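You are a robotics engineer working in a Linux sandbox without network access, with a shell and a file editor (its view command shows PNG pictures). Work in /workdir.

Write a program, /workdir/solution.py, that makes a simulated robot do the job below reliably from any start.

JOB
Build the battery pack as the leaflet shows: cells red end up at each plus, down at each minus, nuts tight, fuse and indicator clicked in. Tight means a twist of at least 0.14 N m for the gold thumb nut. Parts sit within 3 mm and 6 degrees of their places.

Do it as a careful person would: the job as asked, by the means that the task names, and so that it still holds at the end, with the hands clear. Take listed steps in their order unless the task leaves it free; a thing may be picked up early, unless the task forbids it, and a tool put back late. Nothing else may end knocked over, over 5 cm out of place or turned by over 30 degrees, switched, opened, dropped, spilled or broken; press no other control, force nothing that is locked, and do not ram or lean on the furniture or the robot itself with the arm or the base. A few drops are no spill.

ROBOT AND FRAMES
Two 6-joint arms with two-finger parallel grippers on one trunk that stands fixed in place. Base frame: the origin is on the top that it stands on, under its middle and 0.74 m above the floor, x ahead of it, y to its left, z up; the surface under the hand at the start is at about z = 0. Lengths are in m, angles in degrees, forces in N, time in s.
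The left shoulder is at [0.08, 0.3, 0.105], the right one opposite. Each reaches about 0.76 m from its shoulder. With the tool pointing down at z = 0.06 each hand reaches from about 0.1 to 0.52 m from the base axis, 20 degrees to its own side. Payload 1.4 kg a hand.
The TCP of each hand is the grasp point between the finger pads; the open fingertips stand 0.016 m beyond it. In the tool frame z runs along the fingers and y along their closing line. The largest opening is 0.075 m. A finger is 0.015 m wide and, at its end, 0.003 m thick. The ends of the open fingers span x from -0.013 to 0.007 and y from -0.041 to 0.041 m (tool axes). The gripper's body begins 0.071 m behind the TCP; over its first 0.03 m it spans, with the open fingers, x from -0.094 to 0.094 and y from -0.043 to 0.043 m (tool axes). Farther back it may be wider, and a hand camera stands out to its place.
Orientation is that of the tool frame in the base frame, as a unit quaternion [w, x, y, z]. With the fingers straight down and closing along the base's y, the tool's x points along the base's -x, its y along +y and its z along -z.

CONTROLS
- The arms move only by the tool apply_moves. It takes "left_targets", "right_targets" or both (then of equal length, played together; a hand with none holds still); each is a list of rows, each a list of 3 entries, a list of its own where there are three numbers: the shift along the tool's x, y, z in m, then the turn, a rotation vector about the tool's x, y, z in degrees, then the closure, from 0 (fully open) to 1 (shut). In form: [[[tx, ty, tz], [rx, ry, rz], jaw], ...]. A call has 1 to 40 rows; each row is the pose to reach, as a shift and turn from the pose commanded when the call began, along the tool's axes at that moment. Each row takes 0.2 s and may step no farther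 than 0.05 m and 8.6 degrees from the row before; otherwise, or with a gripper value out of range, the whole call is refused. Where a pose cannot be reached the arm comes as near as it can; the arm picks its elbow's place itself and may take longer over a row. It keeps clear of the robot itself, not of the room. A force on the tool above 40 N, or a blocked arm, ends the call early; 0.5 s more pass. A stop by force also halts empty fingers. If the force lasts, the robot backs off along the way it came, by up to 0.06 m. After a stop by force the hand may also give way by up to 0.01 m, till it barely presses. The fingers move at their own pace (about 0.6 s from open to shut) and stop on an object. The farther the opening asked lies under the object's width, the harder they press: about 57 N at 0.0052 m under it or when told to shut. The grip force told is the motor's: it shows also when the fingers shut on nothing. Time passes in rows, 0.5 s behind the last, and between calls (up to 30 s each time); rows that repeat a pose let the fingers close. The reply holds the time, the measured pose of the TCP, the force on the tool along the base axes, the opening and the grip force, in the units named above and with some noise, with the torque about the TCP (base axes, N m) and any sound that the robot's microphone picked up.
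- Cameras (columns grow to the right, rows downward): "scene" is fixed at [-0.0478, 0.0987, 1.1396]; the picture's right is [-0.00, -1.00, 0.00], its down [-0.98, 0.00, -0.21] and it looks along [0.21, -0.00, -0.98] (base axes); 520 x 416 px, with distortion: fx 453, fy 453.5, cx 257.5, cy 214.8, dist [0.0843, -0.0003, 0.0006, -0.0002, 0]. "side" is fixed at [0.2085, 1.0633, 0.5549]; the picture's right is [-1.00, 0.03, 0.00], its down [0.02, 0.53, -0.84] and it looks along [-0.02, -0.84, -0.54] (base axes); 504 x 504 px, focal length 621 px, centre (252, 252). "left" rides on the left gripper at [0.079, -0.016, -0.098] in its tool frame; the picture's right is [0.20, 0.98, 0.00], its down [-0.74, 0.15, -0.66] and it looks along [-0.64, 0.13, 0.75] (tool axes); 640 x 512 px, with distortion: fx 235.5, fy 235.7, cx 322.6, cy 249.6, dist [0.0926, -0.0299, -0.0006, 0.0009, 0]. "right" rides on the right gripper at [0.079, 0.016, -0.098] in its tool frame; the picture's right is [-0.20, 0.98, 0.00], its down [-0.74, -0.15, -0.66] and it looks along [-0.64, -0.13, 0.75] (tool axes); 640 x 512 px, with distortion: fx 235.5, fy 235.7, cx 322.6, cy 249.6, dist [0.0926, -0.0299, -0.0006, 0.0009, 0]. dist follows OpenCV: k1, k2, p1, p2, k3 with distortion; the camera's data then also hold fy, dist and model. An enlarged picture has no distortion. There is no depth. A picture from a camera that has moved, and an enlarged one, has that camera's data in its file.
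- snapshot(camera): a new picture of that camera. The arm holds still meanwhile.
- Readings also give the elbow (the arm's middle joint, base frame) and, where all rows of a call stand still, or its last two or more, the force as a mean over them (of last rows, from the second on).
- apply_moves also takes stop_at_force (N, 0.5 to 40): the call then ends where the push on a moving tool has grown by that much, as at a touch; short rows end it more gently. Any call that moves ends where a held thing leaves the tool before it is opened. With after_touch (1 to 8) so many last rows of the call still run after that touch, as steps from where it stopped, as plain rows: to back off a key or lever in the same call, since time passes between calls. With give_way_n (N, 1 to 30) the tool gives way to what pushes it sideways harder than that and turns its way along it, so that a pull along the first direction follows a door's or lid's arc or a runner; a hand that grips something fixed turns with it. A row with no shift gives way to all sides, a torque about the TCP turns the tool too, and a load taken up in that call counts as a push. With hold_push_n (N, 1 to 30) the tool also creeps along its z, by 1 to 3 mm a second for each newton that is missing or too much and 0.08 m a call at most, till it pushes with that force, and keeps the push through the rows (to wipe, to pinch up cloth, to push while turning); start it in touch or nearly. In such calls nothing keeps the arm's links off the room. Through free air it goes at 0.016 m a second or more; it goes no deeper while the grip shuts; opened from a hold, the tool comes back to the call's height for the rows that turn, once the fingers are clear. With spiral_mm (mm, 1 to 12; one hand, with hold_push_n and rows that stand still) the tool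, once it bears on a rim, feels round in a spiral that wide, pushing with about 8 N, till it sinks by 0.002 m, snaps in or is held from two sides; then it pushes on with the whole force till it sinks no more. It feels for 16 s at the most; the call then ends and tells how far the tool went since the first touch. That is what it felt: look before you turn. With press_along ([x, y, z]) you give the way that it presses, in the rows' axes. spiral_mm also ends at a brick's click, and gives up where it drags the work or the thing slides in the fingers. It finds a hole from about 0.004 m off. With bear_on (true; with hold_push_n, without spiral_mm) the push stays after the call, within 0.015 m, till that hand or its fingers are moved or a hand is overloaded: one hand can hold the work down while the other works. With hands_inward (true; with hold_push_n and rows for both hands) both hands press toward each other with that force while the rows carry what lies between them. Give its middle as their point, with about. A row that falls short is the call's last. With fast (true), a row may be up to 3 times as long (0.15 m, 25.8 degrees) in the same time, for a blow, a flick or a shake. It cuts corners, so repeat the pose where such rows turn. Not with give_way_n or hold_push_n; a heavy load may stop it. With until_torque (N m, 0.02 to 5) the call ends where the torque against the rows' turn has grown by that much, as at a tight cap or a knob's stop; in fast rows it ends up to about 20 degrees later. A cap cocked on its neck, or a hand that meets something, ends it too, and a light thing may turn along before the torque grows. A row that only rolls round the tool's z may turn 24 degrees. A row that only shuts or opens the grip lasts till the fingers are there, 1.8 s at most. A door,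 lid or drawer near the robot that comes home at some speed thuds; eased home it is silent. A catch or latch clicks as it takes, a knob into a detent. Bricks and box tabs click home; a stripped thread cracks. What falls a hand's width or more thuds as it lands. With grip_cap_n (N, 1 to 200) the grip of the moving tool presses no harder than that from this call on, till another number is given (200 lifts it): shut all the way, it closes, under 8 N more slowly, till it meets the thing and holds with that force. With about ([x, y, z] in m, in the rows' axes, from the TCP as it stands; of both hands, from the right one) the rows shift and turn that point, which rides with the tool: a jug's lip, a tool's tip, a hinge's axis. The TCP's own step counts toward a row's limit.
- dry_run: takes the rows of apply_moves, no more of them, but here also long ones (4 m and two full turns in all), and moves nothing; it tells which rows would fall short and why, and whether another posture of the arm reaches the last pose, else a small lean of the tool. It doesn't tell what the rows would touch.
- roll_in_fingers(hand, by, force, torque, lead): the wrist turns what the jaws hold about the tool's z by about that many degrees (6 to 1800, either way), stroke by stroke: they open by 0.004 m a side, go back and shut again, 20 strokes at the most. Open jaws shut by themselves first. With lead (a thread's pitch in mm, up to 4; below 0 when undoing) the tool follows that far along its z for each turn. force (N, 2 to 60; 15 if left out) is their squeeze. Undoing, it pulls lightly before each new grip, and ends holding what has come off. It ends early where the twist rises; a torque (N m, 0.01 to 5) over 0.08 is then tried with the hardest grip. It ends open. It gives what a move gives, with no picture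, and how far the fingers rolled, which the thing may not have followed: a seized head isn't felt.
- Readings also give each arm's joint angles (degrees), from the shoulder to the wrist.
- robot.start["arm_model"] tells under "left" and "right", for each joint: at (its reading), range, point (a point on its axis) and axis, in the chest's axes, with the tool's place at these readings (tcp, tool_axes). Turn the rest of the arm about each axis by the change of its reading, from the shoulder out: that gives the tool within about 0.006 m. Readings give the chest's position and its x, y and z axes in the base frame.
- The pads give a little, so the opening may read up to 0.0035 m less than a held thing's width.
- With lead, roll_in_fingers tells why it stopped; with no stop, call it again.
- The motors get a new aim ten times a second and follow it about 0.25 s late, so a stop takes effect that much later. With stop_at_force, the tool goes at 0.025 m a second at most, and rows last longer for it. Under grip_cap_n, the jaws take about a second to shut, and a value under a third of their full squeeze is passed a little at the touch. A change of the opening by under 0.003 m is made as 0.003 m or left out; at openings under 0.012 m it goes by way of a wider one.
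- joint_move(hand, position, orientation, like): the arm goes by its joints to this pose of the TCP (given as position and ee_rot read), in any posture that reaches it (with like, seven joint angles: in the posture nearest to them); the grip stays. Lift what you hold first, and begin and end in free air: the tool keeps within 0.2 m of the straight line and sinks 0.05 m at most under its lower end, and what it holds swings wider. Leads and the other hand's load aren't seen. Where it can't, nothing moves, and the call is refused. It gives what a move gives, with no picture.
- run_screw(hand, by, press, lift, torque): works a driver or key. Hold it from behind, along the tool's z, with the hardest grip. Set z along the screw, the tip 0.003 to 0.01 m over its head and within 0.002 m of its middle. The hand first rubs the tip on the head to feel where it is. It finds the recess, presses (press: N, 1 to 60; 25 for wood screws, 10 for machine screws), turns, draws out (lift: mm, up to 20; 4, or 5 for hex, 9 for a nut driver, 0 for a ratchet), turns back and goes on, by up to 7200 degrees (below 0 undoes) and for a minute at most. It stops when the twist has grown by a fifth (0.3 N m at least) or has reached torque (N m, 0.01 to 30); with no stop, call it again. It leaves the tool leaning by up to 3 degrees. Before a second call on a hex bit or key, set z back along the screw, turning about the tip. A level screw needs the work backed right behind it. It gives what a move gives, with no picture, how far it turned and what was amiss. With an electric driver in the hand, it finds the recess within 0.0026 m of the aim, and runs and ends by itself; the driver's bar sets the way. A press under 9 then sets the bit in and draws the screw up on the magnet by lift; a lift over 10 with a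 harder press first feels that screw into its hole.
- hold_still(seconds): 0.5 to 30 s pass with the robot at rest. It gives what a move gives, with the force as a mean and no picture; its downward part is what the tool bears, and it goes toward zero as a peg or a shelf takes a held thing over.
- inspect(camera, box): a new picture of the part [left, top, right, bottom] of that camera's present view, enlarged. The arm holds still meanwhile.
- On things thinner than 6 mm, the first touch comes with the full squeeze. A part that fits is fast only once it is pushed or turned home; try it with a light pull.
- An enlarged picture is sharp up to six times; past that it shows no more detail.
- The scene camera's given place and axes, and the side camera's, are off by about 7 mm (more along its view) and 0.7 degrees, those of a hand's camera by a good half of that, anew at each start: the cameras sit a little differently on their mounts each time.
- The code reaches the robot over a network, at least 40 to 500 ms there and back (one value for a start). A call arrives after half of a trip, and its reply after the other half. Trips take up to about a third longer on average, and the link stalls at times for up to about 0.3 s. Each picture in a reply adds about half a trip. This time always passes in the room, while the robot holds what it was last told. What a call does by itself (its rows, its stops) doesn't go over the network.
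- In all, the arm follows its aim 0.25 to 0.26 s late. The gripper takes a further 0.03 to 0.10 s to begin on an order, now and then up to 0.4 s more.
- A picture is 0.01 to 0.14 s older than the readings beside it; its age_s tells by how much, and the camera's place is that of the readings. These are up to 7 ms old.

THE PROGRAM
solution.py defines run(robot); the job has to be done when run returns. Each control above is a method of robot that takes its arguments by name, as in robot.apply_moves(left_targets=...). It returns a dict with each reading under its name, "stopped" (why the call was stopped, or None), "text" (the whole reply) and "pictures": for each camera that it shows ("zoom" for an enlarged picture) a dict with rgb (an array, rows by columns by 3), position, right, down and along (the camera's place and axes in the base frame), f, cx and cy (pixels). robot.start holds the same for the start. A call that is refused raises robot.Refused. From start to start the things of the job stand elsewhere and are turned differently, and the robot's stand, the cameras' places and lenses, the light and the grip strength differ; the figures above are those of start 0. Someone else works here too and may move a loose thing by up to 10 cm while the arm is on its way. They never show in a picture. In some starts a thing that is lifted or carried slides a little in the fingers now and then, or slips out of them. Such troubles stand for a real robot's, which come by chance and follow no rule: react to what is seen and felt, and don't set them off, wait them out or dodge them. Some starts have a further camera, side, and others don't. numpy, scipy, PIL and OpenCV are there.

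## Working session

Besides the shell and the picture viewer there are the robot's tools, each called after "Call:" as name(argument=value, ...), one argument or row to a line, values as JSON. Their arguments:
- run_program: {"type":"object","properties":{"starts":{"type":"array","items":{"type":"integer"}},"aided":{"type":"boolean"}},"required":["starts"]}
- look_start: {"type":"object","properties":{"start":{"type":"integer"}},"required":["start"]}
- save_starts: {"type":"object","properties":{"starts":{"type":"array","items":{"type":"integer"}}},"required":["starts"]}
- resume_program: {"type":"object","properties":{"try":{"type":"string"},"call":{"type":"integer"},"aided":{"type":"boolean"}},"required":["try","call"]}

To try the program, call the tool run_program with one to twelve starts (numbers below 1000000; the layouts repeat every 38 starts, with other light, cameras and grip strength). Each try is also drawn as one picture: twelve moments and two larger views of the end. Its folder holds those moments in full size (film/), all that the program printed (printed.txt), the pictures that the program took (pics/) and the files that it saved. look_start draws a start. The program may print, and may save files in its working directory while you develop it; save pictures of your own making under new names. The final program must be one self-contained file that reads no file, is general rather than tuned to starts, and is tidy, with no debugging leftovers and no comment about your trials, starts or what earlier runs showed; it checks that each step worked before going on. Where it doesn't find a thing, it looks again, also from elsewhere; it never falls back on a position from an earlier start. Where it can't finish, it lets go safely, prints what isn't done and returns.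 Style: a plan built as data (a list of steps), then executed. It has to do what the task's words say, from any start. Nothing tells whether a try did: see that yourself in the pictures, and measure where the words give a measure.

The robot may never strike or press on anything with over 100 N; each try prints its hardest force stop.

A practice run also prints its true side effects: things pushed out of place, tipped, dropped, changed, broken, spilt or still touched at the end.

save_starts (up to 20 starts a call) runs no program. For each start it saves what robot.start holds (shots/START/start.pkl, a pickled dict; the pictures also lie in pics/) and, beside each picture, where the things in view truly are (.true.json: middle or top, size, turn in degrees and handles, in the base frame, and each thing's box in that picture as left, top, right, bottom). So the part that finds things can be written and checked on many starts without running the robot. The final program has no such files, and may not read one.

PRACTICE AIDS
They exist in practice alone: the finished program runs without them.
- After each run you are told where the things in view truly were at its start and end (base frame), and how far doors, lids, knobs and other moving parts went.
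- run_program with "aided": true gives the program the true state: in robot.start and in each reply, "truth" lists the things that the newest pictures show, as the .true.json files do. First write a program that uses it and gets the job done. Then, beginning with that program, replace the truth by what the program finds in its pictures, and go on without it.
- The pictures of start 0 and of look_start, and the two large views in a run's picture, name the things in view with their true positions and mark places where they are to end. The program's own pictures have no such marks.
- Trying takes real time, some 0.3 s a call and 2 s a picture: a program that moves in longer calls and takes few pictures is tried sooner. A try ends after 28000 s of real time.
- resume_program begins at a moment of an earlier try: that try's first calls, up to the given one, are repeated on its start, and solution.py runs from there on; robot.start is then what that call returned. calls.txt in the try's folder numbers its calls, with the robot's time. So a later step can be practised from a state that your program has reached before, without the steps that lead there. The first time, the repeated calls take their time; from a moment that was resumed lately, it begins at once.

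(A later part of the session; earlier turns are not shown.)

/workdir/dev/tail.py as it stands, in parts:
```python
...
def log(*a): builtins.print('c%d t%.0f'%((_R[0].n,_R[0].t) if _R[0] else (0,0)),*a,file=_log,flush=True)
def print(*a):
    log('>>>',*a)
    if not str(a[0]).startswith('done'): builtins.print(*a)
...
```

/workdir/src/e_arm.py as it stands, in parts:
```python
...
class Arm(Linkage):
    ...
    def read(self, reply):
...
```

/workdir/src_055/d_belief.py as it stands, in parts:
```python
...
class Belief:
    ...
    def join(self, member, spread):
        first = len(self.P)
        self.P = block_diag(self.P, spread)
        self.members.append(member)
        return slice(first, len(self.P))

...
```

```bash
cd /workdir; cp -r src src_056; for r in runs/056_*; do echo "== $r"; grep -E '!!|>>>' $r/log.txt | grep -v '>>> done' | cut -c1-200 | head -8; grep -E 'snap|click' $r/log.txt | grep -v '>>>' | cut -c1-160 | head -6; done
```

```text
== runs/056_start115
c1233 t1442    !! apply_moves {'heard': 'snap'} None
c1279 t1502    !! apply_moves {'heard': 'snap'} None
c1186 t1385 STEP 11 fuse clicked in real 2947
c1233 t1442    !! apply_moves {'heard': 'snap'} None
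c1237 t1448 STEP 12 indicator clicked in real 3120
c1279 t1502    !! apply_moves {'heard': 'snap'} None
== runs/056_start118
c1315 t1599    !! apply_moves {'heard': 'snap'} None
c1359 t1656    !! apply_moves {'heard': 'snap'} None
c1224 t1434 STEP 11 fuse clicked in real 3072
c1315 t1599    !! apply_moves {'heard': 'snap'} None
c1322 t1608 STEP 12 indicator clicked in real 3311
c1359 t1656    !! apply_moves {'heard': 'snap'} None
== runs/056_start120
c1343 t2012    !! apply_moves {'heard': 'snap'} None
c1417 t2132    !! apply_moves {'heard': 'snap'} None
c1276 t1901 STEP 11 fuse clicked in real 3524
c1343 t2012    !! apply_moves {'heard': 'snap'} None
c1347 t2018 STEP 12 indicator clicked in real 3650
c1417 t2132    !! apply_moves {'heard': 'snap'} None
== runs/056_start121
c286 t354    !! apply_moves {} stopped in row 6 (left hand): the held thing left the tool; the commanded pose is now the measured one
c286 t354 >>> cell red end down at minus 3: the left arm was stopped: stopped in row 6 (left hand): the held thing left the tool; the commanded pose is now the measured one
c1218 t1462    !! apply_moves {'heard': 'snap'} None
c1273 t1538    !! apply_moves {'heard': 'snap'} None
c1137 t1313 STEP 11 fuse clicked in real 2541
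c1218 t1462    !! apply_moves {'heard': 'snap'} None
c1222 t1467 STEP 12 indicator clicked in real 2915
c1273 t1538    !! apply_moves {'heard': 'snap'} None
== runs/056_start122
c51 t55 >>> cell red end up at plus 1: the cell is not where it was
c1246 t1283    !! apply_moves {'heard': 'snap'} None
c1316 t1368    !! apply_moves {'heard': 'snap'} None
c1317 t1370    !! apply_moves {'heard': 'pop'} None
c1321 t1374 >>> indicator clicked in: the indicator has not clicked in
c1339 t1396    !! apply_moves {'heard': 'snap'} None
c1176 t1195 STEP 11 fuse clicked in real 2413
c1246 t1283    !! apply_moves {'heard': 'snap'} None
c1250 t1288 STEP 12 indicator clicked in real 2649
c1316 t1368    !! apply_moves {'heard': 'snap'} None
c1339 t1396    !! apply_moves {'heard': 'snap'} None
== runs/056_start124
c1167 t1390 >>> fuse clicked in: the fuse was moved to where it can be gripped
c1211 t1470    !! apply_moves {'heard': 'snap'} None
c1265 t1544    !! apply_moves {'heard': 'snap'} None
c1147 t1356 STEP 11 fuse clicked in real 2749
c1211 t1470    !! apply_moves {'heard': 'snap'} None
c1215 t1477 STEP 12 indicator clicked in real 3032
c1265 t1544    !! apply_moves {'heard': 'snap'} None
== runs/056_start128
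c1207 t1272    !! apply_moves {'heard': 'snap'} None
c1243 t1316    !! apply_moves {'heard': 'snap'} None
c1124 t1138 STEP 11 fuse clicked in real 2258
c1207 t1272    !! apply_moves {'heard': 'snap'} None
c1211 t1277 STEP 12 indicator clicked in real 2640
c1243 t1316    !! apply_moves {'heard': 'snap'} None
== runs/056_start133
c58 t64    !! apply_moves {} stopped in row 6 (right hand): the held thing left the tool; the commanded pose is now the measured one
c58 t64 >>> cell red end up at plus 1: the right arm was stopped: stopped in row 6 (right hand): the held thing left the tool; the commanded pose is now the measured one
c80 t82 >>> cell red end up at plus 1: the cell is not where it was
c376 t414    !! balk right 7 [ 53.71 -13.98 114.09  78.54  88.93  41.53] [ 140.66 -135.35  136.8 ]
c542 t588 >>> cell red end down at minus 3: the cell does not go in
c855 t958 >>> nut 2 on its stud: the nut was moved to where it can be gripped
c1597 t1713    !! apply_moves {'heard': 'snap'} None
c1670 t1800    !! apply_moves {'heard': 'snap'} None
c1551 t1666 STEP 11 fuse clicked in real 3263
c1597 t1713    !! apply_moves {'heard': 'snap'} None
c1604 t1722 STEP 12 indicator clicked in real 3328
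c1670 t1800    !! apply_moves {'heard': 'snap'} None
== runs/056_start136
c541 t677 >>> nut 2 on its stud: the nut is not where it was
c1173 t1300 >>> fuse clicked in: the fuse was moved to where it can be gripped
c1254 t1412    !! apply_moves {'heard': 'snap'} None
c1301 t1464    !! apply_moves {'heard': 'snap'} None
c1152 t1273 STEP 11 fuse clicked in real 2391
c1254 t1412    !! apply_moves {'heard': 'snap'} None
c1258 t1417 STEP 12 indicator clicked in real 2714
c1301 t1464    !! apply_moves {'heard': 'snap'} None
== runs/056_start138
c1181 t1577    !! apply_moves {'heard': 'snap'} None
c1221 t1633    !! apply_moves {'heard': 'snap'} None
c1137 t1520 STEP 11 fuse clicked in real 3093
c1181 t1577    !! apply_moves {'heard': 'snap'} None
c1185 t1583 STEP 12 indicator clicked in real 3218
c1221 t1633    !! apply_moves {'heard': 'snap'} None
== runs/056_start147
c1125 t1643 >>> fuse clicked in: the fuse is not where it was
c1247 t1852    !! apply_moves {'heard': 'snap'} None
c1295 t1928    !! apply_moves {'heard': 'snap'} None
c1119 t1618 STEP 11 fuse clicked in real 3157
c1247 t1852    !! apply_moves {'heard': 'snap'} None
c1251 t1858 STEP 12 indicator clicked in real 3374
c1295 t1928    !! apply_moves {'heard': 'snap'} None
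== runs/056_start149
c54 t66 >>> cell red end up at plus 1: the cell is not where it was
c1223 t1442    !! apply_moves {'heard': 'snap'} None
c1268 t1498    !! apply_moves {'heard': 'snap'} stopped in row 4 (left hand): the force on the tool passed its limit at 40 N (the readings are from after the stop); the commanded pose is now the measu
c1139 t1275 STEP 11 fuse clicked in real 2414
c1223 t1442    !! apply_moves {'heard': 'snap'} None
c1227 t1448 STEP 12 indicator clicked in real 2823
c1268 t1498    !! apply_moves {'heard': 'snap'} stopped in row 4 (left hand): the force on the tool passed its limit at 40 N (the readings are from after the st
```

```bash
cd /workdir && cat dev/tail.py | head -120; ls runs/056_start149 | grep -v -E '^(v|f)[0-9]+\.jpg' | head -30
```

```text
# ---- development logging (not part of the final program)
import pickle,time,sys,traceback,builtins
np.set_printoptions(precision=2,suppress=True,linewidth=200)
_log=open('log.txt','w'); _R=[None]; _T0=time.time()
def log(*a): builtins.print('c%d t%.0f'%((_R[0].n,_R[0].t) if _R[0] else (0,0)),*a,file=_log,flush=True)
def print(*a):
    log('>>>',*a)
    if not str(a[0]).startswith('done'): builtins.print(*a)
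KINDS=[BASE,CELL,SPACER,BRIDGE,NUT,FUSE,INDICATOR,LEAFLET,TRAY,HOLDER,REST]
class Count:
    def __init__(s,robot,n=0): s._r=robot; s.n=n; s.start=robot.start; s.Refused=robot.Refused; s.t=0
    def __getattr__(s,k):
        f=getattr(s._r,k)
        def g(**a):
            r=f(**a); s.n+=1; s.t=r.get('t',s.t)
            odd={} if k=='dry_run' else {k:v for k,v in r.items() if not k.startswith(('left_','right_','chest','t','pictures','left joints','right joints','stopped','zoom')) and 'times; it' not in k and 'so far' not in k}
            if odd or r.get('stopped'): log('   !!',k,odd,r.get('stopped'))
            return r
        return g
def save(obj,robot,path):
    class P(pickle.Pickler):
        def persistent_id(_,o):
            if o is robot: return 'robot'
            for i,k in enumerate(KINDS):
                if o is k: return ('k',i)
                if o is k.shape: return ('s',i)
            if isinstance(o,type) and globals().get(o.__name__) is o: return ('c',o.__name__)
    P(open(path,'wb')).dump((obj,robot.n))
def load(path,robot):
    class P(pickle.Unpickler):
        def persistent_load(_,p): return robot if p=='robot' else globals()[p[1]] if p[0]=='c' else KINDS[p[1]] if p[0]=='k' else KINDS[p[1]].shape
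    obj,robot.n=P(open(path,'rb')).load(); return obj
def _draw(view,shape,T,others,im,col=(0,255,0)):
    if im is None: im=np.ascontiguousarray(view.rgb[:,:,::-1])
    p=outlines(view,shape,T,others,spacing=6)[0]
    if len(p):
      for u,v in view.pixels(carry(T,p)): cv2.circle(im,(int(round(u*8)),int(round(v*8))),6,col,-1,cv2.LINE_AA,3)
    return im
_look=Hands.look
_quiet=False
def look(s,arm,things,points=None,*more,**kw):
    if _quiet: return _look(s,arm,things,points,*more,**kw)
    e=s.eyes; side=arm.side; m=e.measure; out=[]; st={}
    def measure(v,th,d):
        before=inv(e.cameras[side].pose)@th.pose; f=m(v,th,d); now=inv(e.cameras[side].pose)@th.pose; st['v']=v; st[th]=f
        c=th.shape.middle; dd=(carry(now,c)-carry(before,c))*1000
        if th in things[:2] or th is things[-1] or f.count>=25 and (th.kind is BRIDGE or f.score<.6): out.append('%s %.2f/%d d%.1f a%.1f'%(th.kind.name[:3],f.score,f.count,np.linalg.norm(dd),gap(now,before)[1]))
        return f
    e.measure=measure
    try: r=_look(s,arm,things,points,*more,**kw)
    finally: del e.measure
    im=None; n=s.bench.robot.n
    for th in things: im=_draw(st['v'],th.shape,inv(e.cameras[side].pose)@th.pose,e.hiders_for(side,[th]),im)
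    cv2.imwrite('v%04d.jpg'%n,im); log('    look',side[0],'; '.join(out))
    return r
Hands.look=look
_efit=Eyes.fit
def efit(s,view,thing,extra,riders=()):
    fit=_efit(s,view,thing,extra,riders); frame=s.relation(view,thing)
    if riders and fit.score<.65: log('      pack %.2f/%d off %.1f'%(fit.score,fit.count,gap(frame.T,fit.T)[0]*1000))
    if fit.count>=25 and fit.score<0.6 and not riders:
        v=copy.copy(view); v.smooth=None; v.rgb=cv2.imencode('.png',view.rgb)[1]; v.arms=v.spots=None
        hid=[([x.corners for x in sh.solids],T,g) for sh,T,g in s.hiders_for(view.name,[thing])]
        pickle.dump((v.__dict__,thing.kind.name,frame.T,s.belief.spread(frame)+extra,hid,fit.score),open('m%04d_%s.pkl'%(s.robot.n,thing.kind.name[:3]),'wb'))
    return fit
Eyes.fit=efit
def _name(h):
    T=h.grip.T; return '%s%s%+d@%d'%(h.arm.side[0].upper(),'f'*int(h.grip.width<.01),round(math.degrees(math.atan2(-T[0,2]-T[1,2],-T[2,2]))),(T@[0,0,.012,1])[0 if h.grip.width==.03 else 2]*1000)
_chain=Planner.chain
def chain(s,*a):
    t=time.time(); c=_chain(s,*a); log('  plan',s.kind.name,s.thing.pose[:3,3]*1000,_name(c[0])+''.join(('~' if g.in_air else '_')+_name(t) for g,t in zip(c[1:-1:2],c[2::2])),'rough'*c[0].grip.rough,'%.1f %.0fs'%(getattr(s,'total',0),time.time()-t)); return c
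Planner.chain=chain
Seating.note=lambda s,tag,h,x: log('   ',tag,'%.1f %.2f'%(h*1000,x*1000),'F',s.arm.force)
Screwing.note=lambda s,a,tw: log('    stroke %d h %.2f'%(a,s.height()*1000),np.array(tw),s.arm.side[0],'yaw %.1f'%math.degrees(math.atan2(s.nut.parent.pose[1,0],s.nut.parent.pose[0,0])),s.tight,'push',s.push,'tilt %.0f'%angle(s.grasp[:3,2],-Z),'dz %.1f %.1f'%(getattr(s,'dz',0),(s.arm.pose-s.tool(s.first,0))[2,3]*1000))
_cb=Screwing.come_level
def cb(s,at,rise,w):
    if rise==0.004: s.dz=(s.arm.pose-s.tool(at,0))[2,3]*1000
    _cb(s,at,rise,w)
Screwing.come_level=cb
_lap=Screwing.look_at_pack
def lap(s):
    global _quiet
    _quiet=True
    try: _lap(s)
    finally: _quiet=False
Screwing.look_at_pack=lap
def _fnote(s,kind,clue,found):
    if found: log('  find',kind.name,clue[0],found[0].view.name,' '.join('%.2f@%.2f,%.2f'%(x.merit,*(x.view.pose@x.fit.T)[:2,3]) for x in found[:4]))
Finder.note=_fnote
_search=Finder.search
def search(s,views):
    new=_search(s,views); v=views[-1]; v.pose=s.eyes.cameras[v.name].pose; im=np.ascontiguousarray(v.rgb[:,:,::-1])
    for th in s.bench.things: im=_draw(v,th.shape,inv(v.pose)@th.pose,s.hiders(v,th),im)
    cv2.imwrite('f%04d.jpg'%s.bench.robot.n,im); log('  found',[t.kind.name for t in new],'missing',[k.name for k in s.missing()]); return new
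Finder.search=search
_balk=Arm.balks_at
def balk(s,aims):
    r=_balk(s,aims)
    if r: log('   !! balk',s.side,len(r),r[0],s.chain.tool(r[0])[:3,3]*1000)
    return r
Arm.balks_at=balk
_cf=Eyes.check_fingers
def cf(s,arm):
    r=_cf(s,arm); log('    fingers',arm.side,r,offset(CAMERA_MOUNTS[arm.side],arm.camera.T)*([1000]*3+[57.3]*3)); return r
Eyes.check_fingers=cf
_grasp=Hands.grasp
def grasp(s,hold,thing,*a):
    _grasp(s,hold,thing,*a); log('    gripped w %.1f F %.0f'%(hold.arm.width*1000,hold.arm.reply[hold.arm.side+'_grip_force']))
Hands.grasp=grasp
_carry=Job.carry_out
def carry_out(s,step):
    k=[x.text for x in make_plan()].index(step.text); log('STEP',k,step.text,'real %.0f'%(time.time()-_T0))
    if s.mapped: save(s,s.robot,'s%d_%d.pkl'%(k,s.robot.n))
    _carry(s,step)
Job.carry_out=carry_out
_run=run
def run(robot):
    robot=_R[0]=Count(robot)
    try: _run(robot)
    except Exception: log(traceback.format_exc()); raise
calls.txt
film
film.png
log.txt
m0054_cel.pkl
m0072_cel.pkl
m0223_cel.pkl
m0275_cel.pkl
pics
printed.txt
s10_637.pkl
s11_1139.pkl
s12_1227.pkl
s1_110.pkl
s2_143.pkl
s3_177.pkl
s4_230.pkl
s5_283.pkl
s6_335.pkl
s7_375.pkl
s8_409.pkl
s9_518.pkl
solution.py
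```

```bash
cd /workdir && echo 149; sed -n '/STEP 12/,$p' runs/056_start149/log.txt | grep -v -E 'find|creep|pack' | cut -c1-200 | head -40; echo 122; sed -n '/STEP 12/,$p' runs/056_start122/log.txt | grep -v -E 'find|creep|pack' | cut -c1-200 | tail -40; cat src/e_arm.py | sed -n '60,171p'
```

```text
149
c1227 t1448 STEP 12 indicator clicked in real 2823
c1232 t1456   found ['indicator'] missing []
c1232 t1456   plan indicator [271.3  161.98  -1.21] L+0@13  0.8 1s
c1235 t1460     look l ind 0.96/224 d0.5 a0.3
c1238 t1462     look l ind 0.98/222 d0.4 a0.1
c1240 t1466     gripped w 34.9 F 60
c1242 t1468     look l ind 0.99/169 d0.7 a0.2
c1242 t1468   plan indicator [269.13 163.66  27.59] L+0@13  0.5 1s
c1245 t1471     look l ind 0.85/170 d0.2 a0.1
c1246 t1471     look l ind 0.86/119 d0.1 a0.0; bas 0.96/382 d0.5 a0.1; bri 0.98/180 d0.2 a0.1; fus 0.74/33 d0.2 a0.1
c1251 t1476     look l ind 0.79/145 d0.0 a0.0; bas 0.97/387 d0.2 a0.1; bri 0.97/189 d0.2 a0.1; fus 0.76/44 d0.0 a0.0
c1251 t1476     doubt 13.6 0.26 F [ 0.8 -0.1  0. ]
c1259 t1485     look l ind 0.79/150 d0.0 a0.1; bas 0.95/374 d0.1 a0.1; bri 0.98/178 d0.2 a0.0; fus 0.75/47 d0.0 a0.0
c1259 t1485     seen 4.3 1.16 F [ 1.1 -1.1  6.1]
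c1260 t1487     press 0.6 6.00 F [0.  0.5 4.5]
c1261 t1489     press 1.2 10.00 F [-0.1  0.6  8.8]
c1262 t1490     press 1.3 13.00 F [ 0.9  0.4 14.4]
c1263 t1491     press 1.5 16.00 F [-0.6  1.4 16.2]
c1264 t1492     press 2.0 19.00 F [-0.1 -0.2 18.6]
c1265 t1494     press 2.4 22.00 F [-0.9  1.6 21.7]
c1266 t1495     press 3.6 25.00 F [ 0.8 -0.1 25. ]
c1267 t1496     press 5.8 28.00 F [-0.2  1.7 27.1]
c1268 t1498    !! apply_moves {'heard': 'snap'} stopped in row 4 (left hand): the force on the tool passed its limit at 40 N (the readings are from after the stop); the commanded pose is now the measu
c1268 t1498     firm -1.1 0.17 F [-0.9  0.4  5.5]
c1271 t1500     look l ind 0.78/157 d0.9 a0.1; bas 0.93/441 d0.8 a0.1; bri 0.97/155 d0.1 a0.0; fus 0.76/46 d0.0 a0.0
c1271 t1500     home 0.1 0.11 F [-0.3  0.4  0.2]
c1271 t1500 >>> done: indicator clicked in
c1278 t1512 END real 2955
122
c1268 t1314     gripped w 34.9 F 60
c1270 t1316     look l ind 0.97/173 d0.6 a0.5
c1270 t1316   plan indicator [114.02 -40.64  24.01] L+0@12_R+0@13  6.7 1s
c1273 t1321     look l ind 0.87/173 d0.1 a0.0
c1279 t1328     look l ind 0.90/222 d0.9 a0.4
c1279 t1328   plan indicator [314.38 151.88  -1.35] R+0@13  1.1 1s
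c1284 t1336     look r ind 0.95/223 d1.3 a0.2
c1288 t1339     look r ind 0.95/224 d0.6 a0.1
c1293 t1344     gripped w 35.1 F 60
c1295 t1346     look r ind 0.97/176 d1.3 a1.2
c1295 t1346   plan indicator [314.36 149.48  29.73] R+0@12  1.6 0s
c1298 t1350     look r ind 0.97/176 d0.4 a0.2
c1299 t1350     look r ind 0.95/110 d0.1 a0.1; bas 0.98/356 d0.4 a0.0; bri 0.98/197 d0.1 a0.0; fus 0.87/34 d0.2 a0.1
c1306 t1356     look r ind 0.96/149 d0.1 a0.1; bas 0.77/275 d0.3 a0.0; bri 0.97/168 d0.1 a0.0; fus 0.86/47 d0.0 a0.0
c1306 t1356     doubt 13.6 0.27 F [ 0.1 -0.3  0. ]
c1311 t1360     look r ind 0.93/150 d0.1 a0.1; bas 0.87/243 d0.3 a0.0; bri 0.98/167 d0.0 a0.0; fus 0.95/37 d0.2 a0.1
c1311 t1360     seen 4.0 0.70 F [1.3 0.1 4.1]
c1312 t1362     press 3.4 6.00 F [-1.1  0.6  3. ]
c1313 t1364     press 4.3 10.00 F [ 0.5  0.3 11.5]
c1314 t1365     press 4.8 13.00 F [ 0.3 -0.8 14.4]
c1315 t1366     press 5.2 16.00 F [ 0.6  0.1 15.6]
c1316 t1368    !! apply_moves {'heard': 'snap'} None
c1316 t1368     press 5.8 19.00 F [ 0.1 -0.1 18.8]
c1317 t1370    !! apply_moves {'heard': 'pop'} None
c1318 t1370     look r ind 0.93/117 d0.1 a0.0; bas 0.77/315 d0.7 a0.1; bri 0.98/168 d0.2 a0.1; fus 0.98/34 d0.0 a0.1
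c1318 t1370     firm 0.7 0.51 F [0.5 0.3 2.4]
c1321 t1374     look r ind 0.96/190 d0.5 a0.1; bas 0.83/300 d0.2 a0.0; bri 0.99/173 d0.0 a0.0; fus 1.00/29 d0.0 a0.0
c1321 t1374     home 1.5 0.18 F [-0.5  0.  -0.7]
c1321 t1374 >>> indicator clicked in: the indicator has not clicked in
c1328 t1383     look r ind 0.95/149 d0.3 a0.3; bas 0.78/173 d0.3 a0.1; bri 0.97/157 d0.2 a0.0; fus 0.00/0 d0.0 a0.0
c1335 t1391     press 0.8 6.00 F [-1.7 -0.3  5.9]
c1336 t1392     press 1.3 10.00 F [0.6 0.  9.5]
c1337 t1394     press 1.6 13.00 F [ 0.2  0.3 13.5]
c1338 t1395     press 1.9 16.00 F [ 0.   0.4 15.9]
c1339 t1396    !! apply_moves {'heard': 'snap'} None
c1339 t1396     press 3.0 19.00 F [ 1.1  0.  17.7]
c1343 t1402     look r ind 0.92/113 d0.2 a0.2; bas 0.83/176 d0.1 a0.0; bri 0.97/163 d0.1 a0.0; fus 0.00/0 d0.0 a0.0
c1343 t1402     home 0.0 0.20 F [-0.1  0.5 -1.4]
c1343 t1402 >>> done: indicator clicked in
c1351 t1412 END real 2909
                Solid(np.vstack([a + r * ball, b + r * ball]) / MM, "none") for a, b, r in zip(joints, joints[1:], LINK_RADII))
        return self.limbs_shape

    def rows(self, aims):
        back = inv(self.aim)
        return [[D[:3, 3].tolist(), np.degrees(vec_of(D[:3, :3])).tolist(), self.jaw] for D in (back @ T for T in aims)]

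    def spaced(self, aims, stretch):
        """The aims, with more between any that are farther apart than a row may step."""
        spaced = [self.aim]
        for aim in aims:
            far, turn = gap(spaced[-1], aim)
            count = int(max(far / 0.049, turn / 8.5) / stretch) + 1
            spaced += [blend(spaced[-1], aim, k / count) for k in range(1, count)] + [aim]
        return spaced[1:]

    def in_one_call(self, aims):
        """How many of the aims one call can take."""
        count = 1
        while count < min(len(aims), ROWS_PER_CALL) and gap(self.aim, aims[count])[1] < 150:
            count += 1
        return count

    def follow(self, aims, **options):
        """Command the motors through poses, one a row."""
        aims = self.spaced(aims, 3 if options.get("fast") else 1)
        while aims:
            count = self.in_one_call(aims)
            reply = self.robot.apply_moves(**{self.side + "_targets": self.rows(aims[:count])}, **options)
            self.read(reply)
            self.aim, aims = aims[count - 1], aims[count:]
            short = [text for key, text in reply.items() if "out of reach" in key]
            if short:
                self.barred.append(self.q)
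            if reply["stopped"] or short:
                self.aim, self.aim_known = self.chain.tool(self.q + self.trim * bool(short)), False
                why = reply["stopped"] or short[0]
                raise (Slipped if "left the tool" in why else Trouble)(f"the {self.side} arm was stopped: {why}")

    def rehearse(self, aims):
        """What the robot says to the aims, without moving."""
        return self.robot.dry_run(**{self.side + "_targets": self.rows(aims)})["text"]

    def balks_at(self, aims):
        """The readings, away from here, at which the robot would fall short of the aims."""
        short = re.search(r"short: row ([\d, ]+)", self.rehearse(aims))
        readings = [self.chain.solve(aims[int(row) - 1]) for row in re.findall(r"\d+", short.group(1) if short else "")]
        return [q for q in readings if np.abs(q - self.q).max() > BAR]

    def take_aim(self):
        """In free air: make sure of the pose that the motors aim at, if the robot lets the arm go there."""
        if not self.aim_known:
            limits = self.chain.limits
            T = self.chain.tool(np.clip(self.q, limits[:, 0] + 1, limits[:, 1] - 1))
            x, y, z, w = Rotation.from_matrix(T[:3, :3]).as_quat()
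            with contextlib.suppress(self.robot.Refused):
                self.read(self.robot.joint_move(hand=self.side, position=T[:3, 3].tolist(), orientation=[w, x, y, z],
                                                like=self.reply[self.side + "_joint angles"]))
                self.aim, self.aim_known, self.trim = T, True, np.zeros(6)

    def aim_for(self, T, push=0):
        """The pose to command for the tool to come to T, and to push down there with so many newtons."""
        q, limits = self.readings_for(T), self.chain.limits
        if push:
            q = q + self.lean(q, np.zeros(3), push)
        return self.chain.tool(np.clip(q + self.trim, limits[:, 0] + 0.3, limits[:, 1] - 0.3))

    def line(self, aim, step):
        far, turn = gap(self.aim, aim)
        count = max(math.ceil(far / step), math.ceil(turn / min(ROW_TURN, 400 * step + 1)), 1)
        return [blend(self.aim, aim, (k + 1) / count) for k in range(count)]

    def glide(self, T, step=0.012):
        """Move the tool straight to the true pose T, by that step a row."""
        self.follow(self.line(self.aim_for(T), step))

    def miss(self, T, points):
        """How far points that ride with the tool are from where they would be at T, mostly sideways."""
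        return float(np.linalg.norm((carry(self.pose, points) - carry(T, points)) * [1, 1, 0.6], axis=1).max())

    def settle(self, T, points=((0, 0, 0.01),), within=0.0005, tries=5):
        """Lean on the joints' friction till the tool is at T."""
        for _ in range(tries):
            if self.miss(T, points) < within:
                break
            self.trim = np.clip(self.trim + 0.8 * (self.readings_for(T) - self.q), -2.5, 2.5)
            self.glide(T)
        return self.miss(T, points)

    def steer(self, here, T):
        """Go on to T, making up for how far the tool is from where it should be now."""
        self.trim = np.clip(self.trim + 0.7 * (self.readings_for(here) - self.q), -2.5, 2.5)
        self.glide(T, 0.003)

    def lean(self, q, point, force):
        """How far beyond the readings q the soft joints must aim for a point of the tool to press straight down with a force."""
        places = self.chain.tool(np.vstack([q, q + 1e-3 * np.eye(6)]))[:, :3] @ np.r_[point, 1]
        return np.degrees((places[1:] - places[0]) / math.radians(1e-3) @ (-force * Z) / STIFFNESS)

    def pressing(self, T, point, force):
        return self.chain.tool(self.readings_for(T) + self.lean(self.q, point, force))

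    def bear_down(self, T, point, force):
        aim = self.pressing(T, point, force)
        self.follow(self.line(aim, 0.004) + [aim])

    def set_jaws(self, opening, **options):
        self.jaw = float(np.clip(1 - opening / FULL_OPENING, 0, 1))
        self.follow([self.aim], **options)

    def rest(self, seconds=0.5):
        self.read(self.robot.hold_still(seconds=seconds))
```

```bash
cd /workdir && for r in runs/056_*; do echo "== $r"; sed -n '/STEP 10/,/STEP 11/p' $r/log.txt | grep 'True' | sed -E 's/.*stroke/stroke/' | sed -E 's/\[.*(( +[-0-9.]+){5}) *\]/[\1 ]/' | cut -c1-170 | tail -2; done; grep -h stroke runs/056_*/log.txt | awk '{print $(NF-1), $NF}' | python3 -c "
import sys,numpy as np
a=np.array([[float(x) for x in l.split()] for l in sys.stdin]); print(len(a), np.percentile(a,[0,1,50,99,100],axis=0))"
```

```text
== runs/056_start115
stroke 36 h -0.19 [ 0.3  0.23 0.26 0.36 0.31 ] l yaw 55.4 True push 10 tilt 0 dz 0.6 0.4
stroke 12 h -0.65 [0.24 0.28 0.23] l yaw 53.2 True push 10 tilt 0 dz -0.4 3.8
== runs/056_start118
stroke 36 h -0.27 [ 0.42 0.4  0.49 0.35 0.32 ] l yaw 89.8 True push 0 tilt 0 dz -0.9 3.5
stroke 184 h -0.24 [ 0.38 0.49 0.43 0.36 0.31 ] r yaw 89.8 True push 10 tilt 0 dz -2.4 6.0
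== runs/056_start120
stroke 108 h -0.37 [ 0.22 0.29 0.31 0.25 0.24 ] l yaw -86.0 True push 0 tilt 0 dz -2.1 -0.2
stroke 36 h -0.21 [ 0.23 0.23 0.35 0.26 0.37 ] r yaw -86.0 True push 10 tilt 0 dz -2.0 1.2
== runs/056_start121
stroke 164 h -0.34 [ 0.3  0.26 0.26 0.3  0.44 ] l yaw 4.6 True push 0 tilt 0 dz -1.4 8.5
stroke 60 h -0.09 [ 0.21 0.17 0.22 0.22 0.23 ] l yaw 4.7 True push 0 tilt 10 dz -2.3 7.8
== runs/056_start122
stroke 204 h -0.39 [ 0.21 0.23 0.23 0.22 0.31 ] r yaw -130.2 True push 0 tilt 0 dz -1.0 0.7
stroke 72 h -0.13 [ 0.23 0.17 0.2  0.18 0.22 ] r yaw -130.3 True push 0 tilt 0 dz 0.1 6.8
== runs/056_start124
stroke 228 h -0.27 [ 0.22 0.27 0.28 0.31 0.3 ] l yaw -43.5 True push 0 tilt 0 dz -3.5 1.0
stroke 44 h -0.34 [ 0.29 0.32 0.28 0.24 0.36 ] l yaw -43.5 True push 0 tilt 0 dz 0.3 6.2
== runs/056_start128
stroke 164 h -0.33 [ 0.25  0.26  0.36  0.34  0.38 ] l yaw -69.1 True push 0 tilt 10 dz -1.4 2.4
stroke 120 h -0.38 [ 0.22 0.22 0.28 0.27 0.33 ] l yaw -69.6 True push 0 tilt 0 dz -0.9 4.5
== runs/056_start133
stroke 36 h -0.13 [ 0.32 0.34 0.31 0.32 0.22 ] r yaw -88.2 True push 0 tilt 0 dz -2.6 2.6
stroke 112 h -0.43 [ 0.21 0.18 0.24 0.22 0.22 ] l yaw -88.2 True push 10 tilt 0 dz -1.9 7.5
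== runs/056_start136
stroke 36 h -0.05 [ 0.3  0.32 0.36 0.39 0.32 ] l yaw -157.1 True push 0 tilt 0 dz -2.8 4.6
stroke 56 h -0.19 [ 0.28 0.33 0.47 0.42 0.33 ] l yaw -157.0 True push 0 tilt 0 dz -2.7 4.1
== runs/056_start138
stroke 64 h -0.41 [ 0.25 0.2  0.21 0.3  0.37 ] l yaw -36.3 True push 0 tilt 0 dz -1.0 3.5
stroke 36 h -0.39 [ 0.23 0.23 0.23 0.26 0.29 ] l yaw -36.4 True push 0 tilt 10 dz -1.8 5.1
== runs/056_start147
stroke 216 h -0.21 [ 0.22  0.25  0.29  0.24  0.29 ] l yaw 7.1 True push 0 tilt 0 dz -0.4 2.1
stroke 80 h -0.56 [ 0.23 0.17 0.22 0.19 0.24 ] l yaw 6.6 True push 0 tilt 0 dz -0.7 6.7
== runs/056_start149
stroke 204 h -0.31 [ 0.29  0.23  0.29  0.31  0.24 ] l yaw -152.3 True push 0 tilt 0 dz -2.2 7.4
stroke 140 h -0.47 [ 0.21 0.19 0.22 0.22 0.22 ] l yaw -152.8 True push 0 tilt 0 dz 0.2 4.4
243 [[-3.9   -0.9  ]
 [-3.558 -0.074]
 [-0.6    5.9  ]
 [ 1.1    9.116]
 [ 1.6    9.4  ]]
```

```bash
cd /workdir && grep -h -o "'heard': '[^']*'" runs/0[45]*/log.txt | sort | uniq -c; grep -n heard src/*.py; for s in 121 122 147 149 133; do echo "== $s"; sed -n '/STEP 10/,/STEP 11/p' runs/056_start$s/log.txt | tr '\n' '~' | sed -E 's/~ +([-0-9])/ \1/g' | tr '~' '\n' | grep 'stroke' | sed -E 's/.*stroke/stroke/; s/ +/ /g; s/0\././g' | cut -c1-250 | tail -6; done
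```

```text
      2 'heard': 'pop'
    111 'heard': 'snap'
      5 'heard': 'thud'
src/e_arm.py:32:        self.barred, self.heard = [], ""
src/e_arm.py:44:        self.reply, self.heard = reply, str(reply.get("heard") or self.heard)
src/k_seat.py:24:            each.heard = ""
src/k_seat.py:28:        return self.step.firm and any(word in self.arm.heard for word in ("snap", "click"))
src/k_seat.py:157:        """Press harder and harder till the click is heard; tool(sunk) is the tool's pose for the part so far down."""
== 121
stroke 240 h .30 [ .02 .01 .06 .05 .03 .04 .04 .05 -.02 .07 .04 .02 .05 .01 .03 .06 .02 .03 .03 .05 .06] l yaw 4.6 False push 0 tilt 0 dz .5 6.4
stroke 204 h .41 [ .02 .05 .03 .05 .05 .02 .07 . .04 .04 -.01 -. .03 .06 .09 .07 .02 .01] l yaw 4.6 False push 0 tilt 10 dz -.6 3.9
stroke 240 h -.13 [ .01 .02 .03 .03 .03 . .02 . .01 .02 .01 .04 .04 .05 .04 .07 .07 .06 .05 .03 -.02] l yaw 4.6 False push 0 tilt 0 dz .9 7.8
stroke 204 h -.10 [ .01 .02 .04 .05 .05 .07 .02 .05 -.01 .09 .08 .12 .09 . .1 .04 .07 .03 .02 .1 ] l yaw 4.6 False push 0 tilt 10 dz .6 3.9
stroke 164 h -.34 [.07 .01 . .04 .04 .01 .05 .06 .05 .07 .11 .07 .09 .14 .17 .15 .3 .26 .26 .3 .44] l yaw 4.6 True push 0 tilt 0 dz -1.4 8.5
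stroke 60 h -.09 [.04 .12 .17 .16 .24 .22 .18 .2 .21 .17 .22 .22 .23] l yaw 4.7 True push 0 tilt 10 dz -2.3 7.8
== 122
stroke 216 h .40 [-.05 . .06 .06 .01 .06 .03 .08 .03 . .05 .02 -.02 . -.04 -. -.05 -.05 .05] r yaw -13.0 False push 0 tilt 10 dz -.3 1.7
stroke 240 h .19 [-.01 .02 -.01 .04 -.01 .08 .05 .04 .04 .02 .05 .01 .07 .01 .03 .03 .01 .06 .02 .01 .01] r yaw -129.6 False push 0 tilt 0 dz -.9 7.9
stroke 240 h -.17 [.03 .1 .01 .05 .03 .06 .05 .04 .06 .06 .04 .07 .04 .05 .03 .07 .05 .01 .04 .05 .06] r yaw -129.9 False push 0 tilt 0 dz -.9 .3
stroke 240 h -.16 [ .02 . .04 -.01 .04 .02 .04 .03 .05 .03 .06 .05 .01 .04 .06 .01 .05 .04 .03 .05 .03] r yaw -129.9 False push 0 tilt 0 dz -.4 7.8
stroke 204 h -.39 [.03 .04 .03 .05 .06 .04 .04 .04 .05 .07 .06 .05 .1 .1 .08 .16 .21 .23 .23 .22 .31] r yaw -13.2 True push 0 tilt 0 dz -1.0 .7
stroke 72 h -.13 [.12 .18 .12 .18 .13 .16 .15 .18 .07 .17 .1 .17 .17 .23 .17 .2 .18 .22] r yaw -13.3 True push 0 tilt 0 dz .1 6.8
== 147
stroke 240 h .19 [. .02 .02 .07 .02 .05 .01 .05 .05 . .04 .07 .02 .04 .04 .07 .03 .05 .05 .02 .04] l yaw 7.4 False push 0 tilt 0 dz -.3 4.2
stroke 240 h .13 [ .02 -.01 .05 .05 .05 .03 .07 .04 .05 .07 .04 .03 .05 .07 .01 -.02 . .03 .01 .03 . ] l yaw 7.5 False push 0 tilt 0 dz .5 7.4
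stroke 240 h -.20 [ . .04 .01 .02 .04 .05 .07 .03 .01 .04 .07 .04 .01 -.02 .06 .01 .05 .01 .02 -.03 .04] l yaw 7.4 False push 0 tilt 0 dz -2.2 4.3
stroke 240 h -.21 [-.01 .04 .06 .02 .04 .04 .06 -. .02 .03 .01 .01 .01 -. .02 .03 .02 . .02 .01 .03] l yaw 7.2 False push 0 tilt 0 dz -1.0 7.7
stroke 216 h -.21 [ .03 .02 .03 .02 .05 .06 .03 .03 .02 -.01 .02 .04 .06 .03 .05 .12 .12 .13 .19 .22 .25 .29 .24 .29] l yaw 7.1 True push 0 tilt 0 dz -.4 2.1
stroke 80 h -.56 [.08 .13 .14 .09 .12 .09 .19 .16 .13 .16 .22 .17 .21 .23 .17 .22 .19 .24] l yaw 6.6 True push 0 tilt 0 dz -.7 6.7
== 149
stroke 234 h .18 [. .03 .05 .02 .05 .08 .04 .06 .02 .02 .03 .01 .05 .03 .04 .04 .03 .05 .04 .03 .06] l yaw -152.4 False push 0 tilt 0 dz -.4 7.2
stroke 234 h .48 [ .03 .02 -. . .08 .03 .01 .08 .02 .01 .02 .07 .06 .05 .03 .02 .06 .09 .06 .04 .07] l yaw -152.2 False push 0 tilt 0 dz .0 3.2
stroke 234 h -.19 [ .06 .02 -.01 .04 -.01 .07 .02 .06 -. .04 .06 .05 .06 .02 .05 . .02 .02 .01 .05 .05] l yaw -152.3 False push 0 tilt 0 dz -.5 6.9
stroke 234 h -.08 [.02 .04 .02 .05 .04 .03 .02 .04 .05 .04 .03 .01 .02 .02 .09 .06 .01 .03 .04 .02 .02] l yaw -152.3 False push 0 tilt 0 dz -2.9 4.6
stroke 204 h -.31 [ .03 .04 .04 -.01 -. .05 .04 .01 .05 .04 .06 .01 .06 .04 .17 .17 .13 .14 .29 .23 .29 .31 .24] l yaw -152.3 True push 0 tilt 0 dz -2.2 7.4
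stroke 140 h -.47 [.03 .09 .06 .18 .17 .09 .1 .16 .15 .21 .17 .16 .19 .16 .2 .24 .2 .19 .24 .18 .21 .24 .19 .17 .21 .19 .22 .22 .22] l yaw -152.8 True push 0 tilt 0 dz .2 4.4
== 133
stroke 240 h -.14 [ . -.03 .02 .01 .04 .03 .03 -.02 -. .06 .05 .04 .02 .03 .02 .03 .07 .05 .05 . .02] r yaw -88.1 False push 0 tilt 0 dz -.9 5.5
stroke 40 h .28 [.07 .04 .03 .01] l yaw -89.0 False push 10 tilt 0 dz -.4 3.8
stroke 240 h -.40 [ .04 .07 .01 -.01 .02 .05 .06 .03 .05 -.02 .02 . .06 .03 .02 .01 .08 .06 .08 .07 .13] r yaw -87.9 False push 0 tilt 0 dz -1.3 5.2
stroke 240 h -.14 [.03 .04 .04 .06 .03 .05 .06 .08 .01 .04 .02 .06 .01 .05 .03 .02 .03 .04 .05 .05 .06] l yaw -87.8 False push 10 tilt 0 dz -3.5 7.6
stroke 36 h -.13 [.25 .2 .25 .28 .32 .34 .31 .32 .22] r yaw -88.2 True push 0 tilt 0 dz -2.6 2.6
stroke 112 h -.43 [.07 .01 .07 .13 .08 .1 .11 .15 .11 .09 .13 .15 .19 .12 .18 .14 .22 .21 .18 .24 .22 .22] l yaw -88.2 True push 10 tilt 0 dz -1.9 7.5
```

View /workdir/runs/056_start149/film.png

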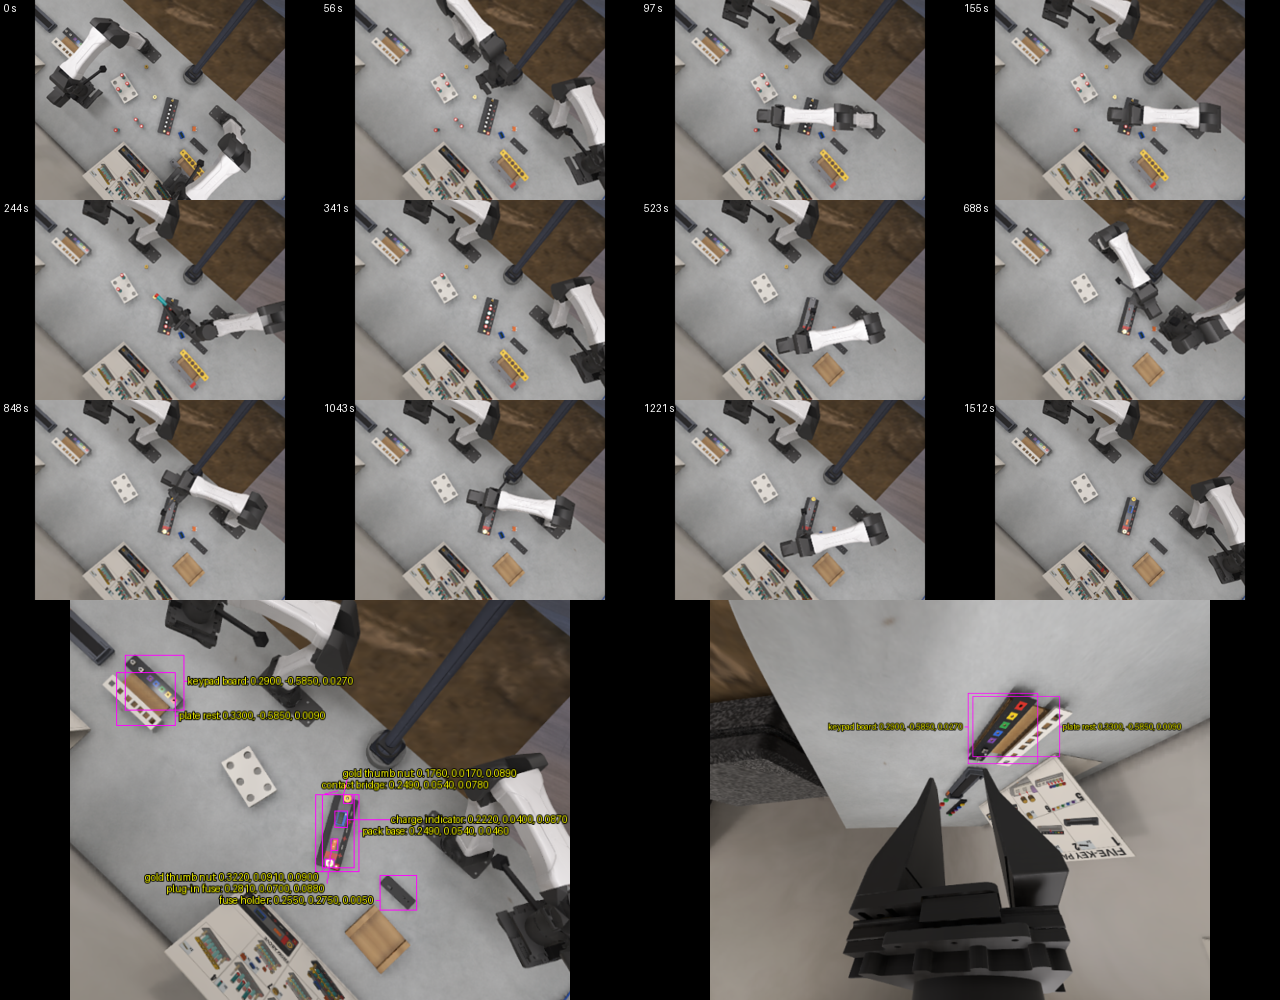

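```bash
cd /workdir && cat > dev/twists.py <<'E'
import sys,glob,re,numpy as np
for pat in sys.argv[1:]:
  for r in sorted(glob.glob('/workdir/runs/%s/log.txt'%pat)):
    s=open(r).read()
    if 'STEP 10' not in s: continue
    s=s[s.index('STEP 10'):]
    rows=re.findall(r'stroke (\d+) h (\S+) \[([^\]]*)\] (\w) yaw (\S+) (\w+) push (\d+) tilt (\d+)',s)
    free=[x for row in rows[:2] for x in map(float,row[2].split())]
    out=[]
    for row in rows:
        t=np.array(list(map(float,row[2].split())))
        if row[5]=='True':
            hi=np.flatnonzero(np.convolve(t,np.ones(3)/3,'same')>.11)
            out.append('%s t%s p%s n%2d last5 %.3f max3 %.2f'%(row[3],row[7],row[6],len(t)-hi[0],t[-5:].mean(),np.convolve(t,np.ones(3)/3,'valid').max()))
    g=re.findall(r'gripped w \S+ F (\d+)',s)
    print(r.split('/')[3],'free %.3f sd %.3f'%(np.median(free),np.std(free)),'grip',g[:1],' | '.join(out[-2:]))
E
python3 dev/twists.py '053_*' '055_*' '056_*'
```

```text
053_start49 free 0.040 sd 0.035 grip ['57'] r t10 p0 n 8 last5 0.250 max3 0.27 | r t0 p0 n25 last5 0.262 max3 0.28
053_start51 free 0.075 sd 0.064 grip ['58'] r t20 p0 n37 last5 0.248 max3 0.37 | l t0 p10 n 9 last5 0.302 max3 0.40
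053_start53 free 0.050 sd 0.039 grip ['51'] l t20 p0 n22 last5 0.224 max3 0.29 | r t0 p0 n14 last5 0.266 max3 0.30
053_start54 free 0.040 sd 0.023 grip ['60'] l t0 p10 n 9 last5 0.324 max3 0.39 | l t0 p10 n 9 last5 0.370 max3 0.43
053_start55 free 0.030 sd 0.025 grip ['56'] l t10 p0 n 9 last5 0.318 max3 0.33 | l t0 p0 n34 last5 0.334 max3 0.37
053_start59 free 0.040 sd 0.024 grip ['14'] r t20 p10 n28 last5 0.350 max3 0.45 | l t0 p10 n 9 last5 0.266 max3 0.27
053_start61 free 0.080 sd 0.053 grip ['14'] r t20 p0 n 9 last5 0.340 max3 0.40 | l t10 p0 n 9 last5 0.342 max3 0.38
053_start64 free 0.035 sd 0.020 grip ['52'] l t0 p0 n25 last5 0.256 max3 0.27 | l t0 p0 n 9 last5 0.328 max3 0.38
053_start65 free 0.040 sd 0.026 grip ['52'] l t0 p0 n 6 last5 0.338 max3 0.38 | l t0 p0 n51 last5 0.278 max3 0.33
053_start66 free 0.030 sd 0.036 grip ['11'] l t0 p0 n 7 last5 0.306 max3 0.30 | l t10 p0 n14 last5 0.414 max3 0.46
053_start67 free 0.020 sd 0.022 grip ['15'] r t0 p10 n10 last5 0.294 max3 0.42 | l t0 p10 n 9 last5 0.312 max3 0.34
053_start70 free 0.030 sd 0.025 grip ['55'] l t0 p0 n19 last5 0.240 max3 0.25 | l t10 p0 n 9 last5 0.276 max3 0.32
055_start61 free 0.080 sd 0.048 grip ['57'] r t0 p0 n 6 last5 0.396 max3 0.45 | l t0 p10 n20 last5 0.226 max3 0.30
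055_start66 free 0.030 sd 0.034 grip ['12'] l t0 p0 n10 last5 0.260 max3 0.28 | l t10 p0 n21 last5 0.256 max3 0.31
055_start70 free 0.030 sd 0.020 grip ['55'] l t0 p0 n12 last5 0.212 max3 0.22 | l t0 p0 n 9 last5 0.318 max3 0.35
055_start72 free 0.020 sd 0.027 grip ['15'] r t0 p0 n13 last5 0.236 max3 0.26 | r t10 p0 n28 last5 0.236 max3 0.38
055_start74 free 0.025 sd 0.032 grip ['53'] l t10 p0 n 9 last5 0.248 max3 0.25 | r t0 p0 n24 last5 0.224 max3 0.24
055_start75 free 0.030 sd 0.024 grip ['15'] l t0 p0 n 7 last5 0.238 max3 0.25 | l t0 p0 n21 last5 0.270 max3 0.27
055_start76 free 0.030 sd 0.019 grip ['57'] l t0 p0 n 7 last5 0.284 max3 0.30 | l t0 p0 n22 last5 0.244 max3 0.25
055_start78 free 0.050 sd 0.069 grip ['54'] l t20 p0 n 9 last5 0.322 max3 0.38 | l t0 p10 n 9 last5 0.294 max3 0.32
055_start81 free 0.040 sd 0.036 grip ['55'] r t0 p0 n12 last5 0.278 max3 0.30 | r t10 p0 n10 last5 0.264 max3 0.28
055_start85 free 0.010 sd 0.031 grip ['15'] l t10 p0 n 7 last5 0.346 max3 0.38 | l t0 p0 n 9 last5 0.338 max3 0.36
055_start88 free 0.030 sd 0.019 grip ['58'] r t0 p0 n 8 last5 0.230 max3 0.26 | r t0 p10 n41 last5 0.366 max3 0.36
056_start115 free 0.030 sd 0.020 grip ['60'] l t0 p10 n 9 last5 0.292 max3 0.31 | l t0 p10 n 3 last5 0.250 max3 0.25
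056_start118 free 0.035 sd 0.021 grip ['57'] l t0 p0 n 9 last5 0.396 max3 0.44 | r t0 p10 n31 last5 0.394 max3 0.43
056_start120 free 0.030 sd 0.025 grip ['52'] l t0 p0 n27 last5 0.262 max3 0.33 | r t0 p10 n 9 last5 0.288 max3 0.33
056_start121 free 0.040 sd 0.026 grip ['53'] l t0 p0 n 8 last5 0.312 max3 0.33 | l t10 p0 n11 last5 0.210 max3 0.22
056_start122 free 0.025 sd 0.028 grip ['60'] r t0 p0 n 7 last5 0.240 max3 0.25 | r t0 p0 n17 last5 0.200 max3 0.20
056_start124 free 0.025 sd 0.026 grip ['11'] l t0 p0 n12 last5 0.276 max3 0.30 | l t0 p0 n 9 last5 0.298 max3 0.31
056_start128 free 0.040 sd 0.036 grip ['53'] l t10 p0 n 6 last5 0.318 max3 0.36 | l t0 p0 n24 last5 0.264 max3 0.29
056_start133 free 0.030 sd 0.027 grip ['56'] r t0 p0 n 9 last5 0.302 max3 0.32 | l t0 p10 n16 last5 0.214 max3 0.23
056_start136 free 0.040 sd 0.023 grip ['14'] l t0 p0 n 9 last5 0.338 max3 0.36 | l t0 p0 n13 last5 0.366 max3 0.41
056_start138 free 0.060 sd 0.041 grip ['56'] l t0 p0 n 8 last5 0.266 max3 0.29 | l t10 p0 n 9 last5 0.248 max3 0.26
056_start147 free 0.020 sd 0.025 grip ['57'] l t0 p0 n 8 last5 0.258 max3 0.27 | l t0 p0 n17 last5 0.210 max3 0.22
056_start149 free 0.040 sd 0.023 grip ['61'] l t0 p0 n 9 last5 0.272 max3 0.28 | l t0 p0 n26 last5 0.212 max3 0.22
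```

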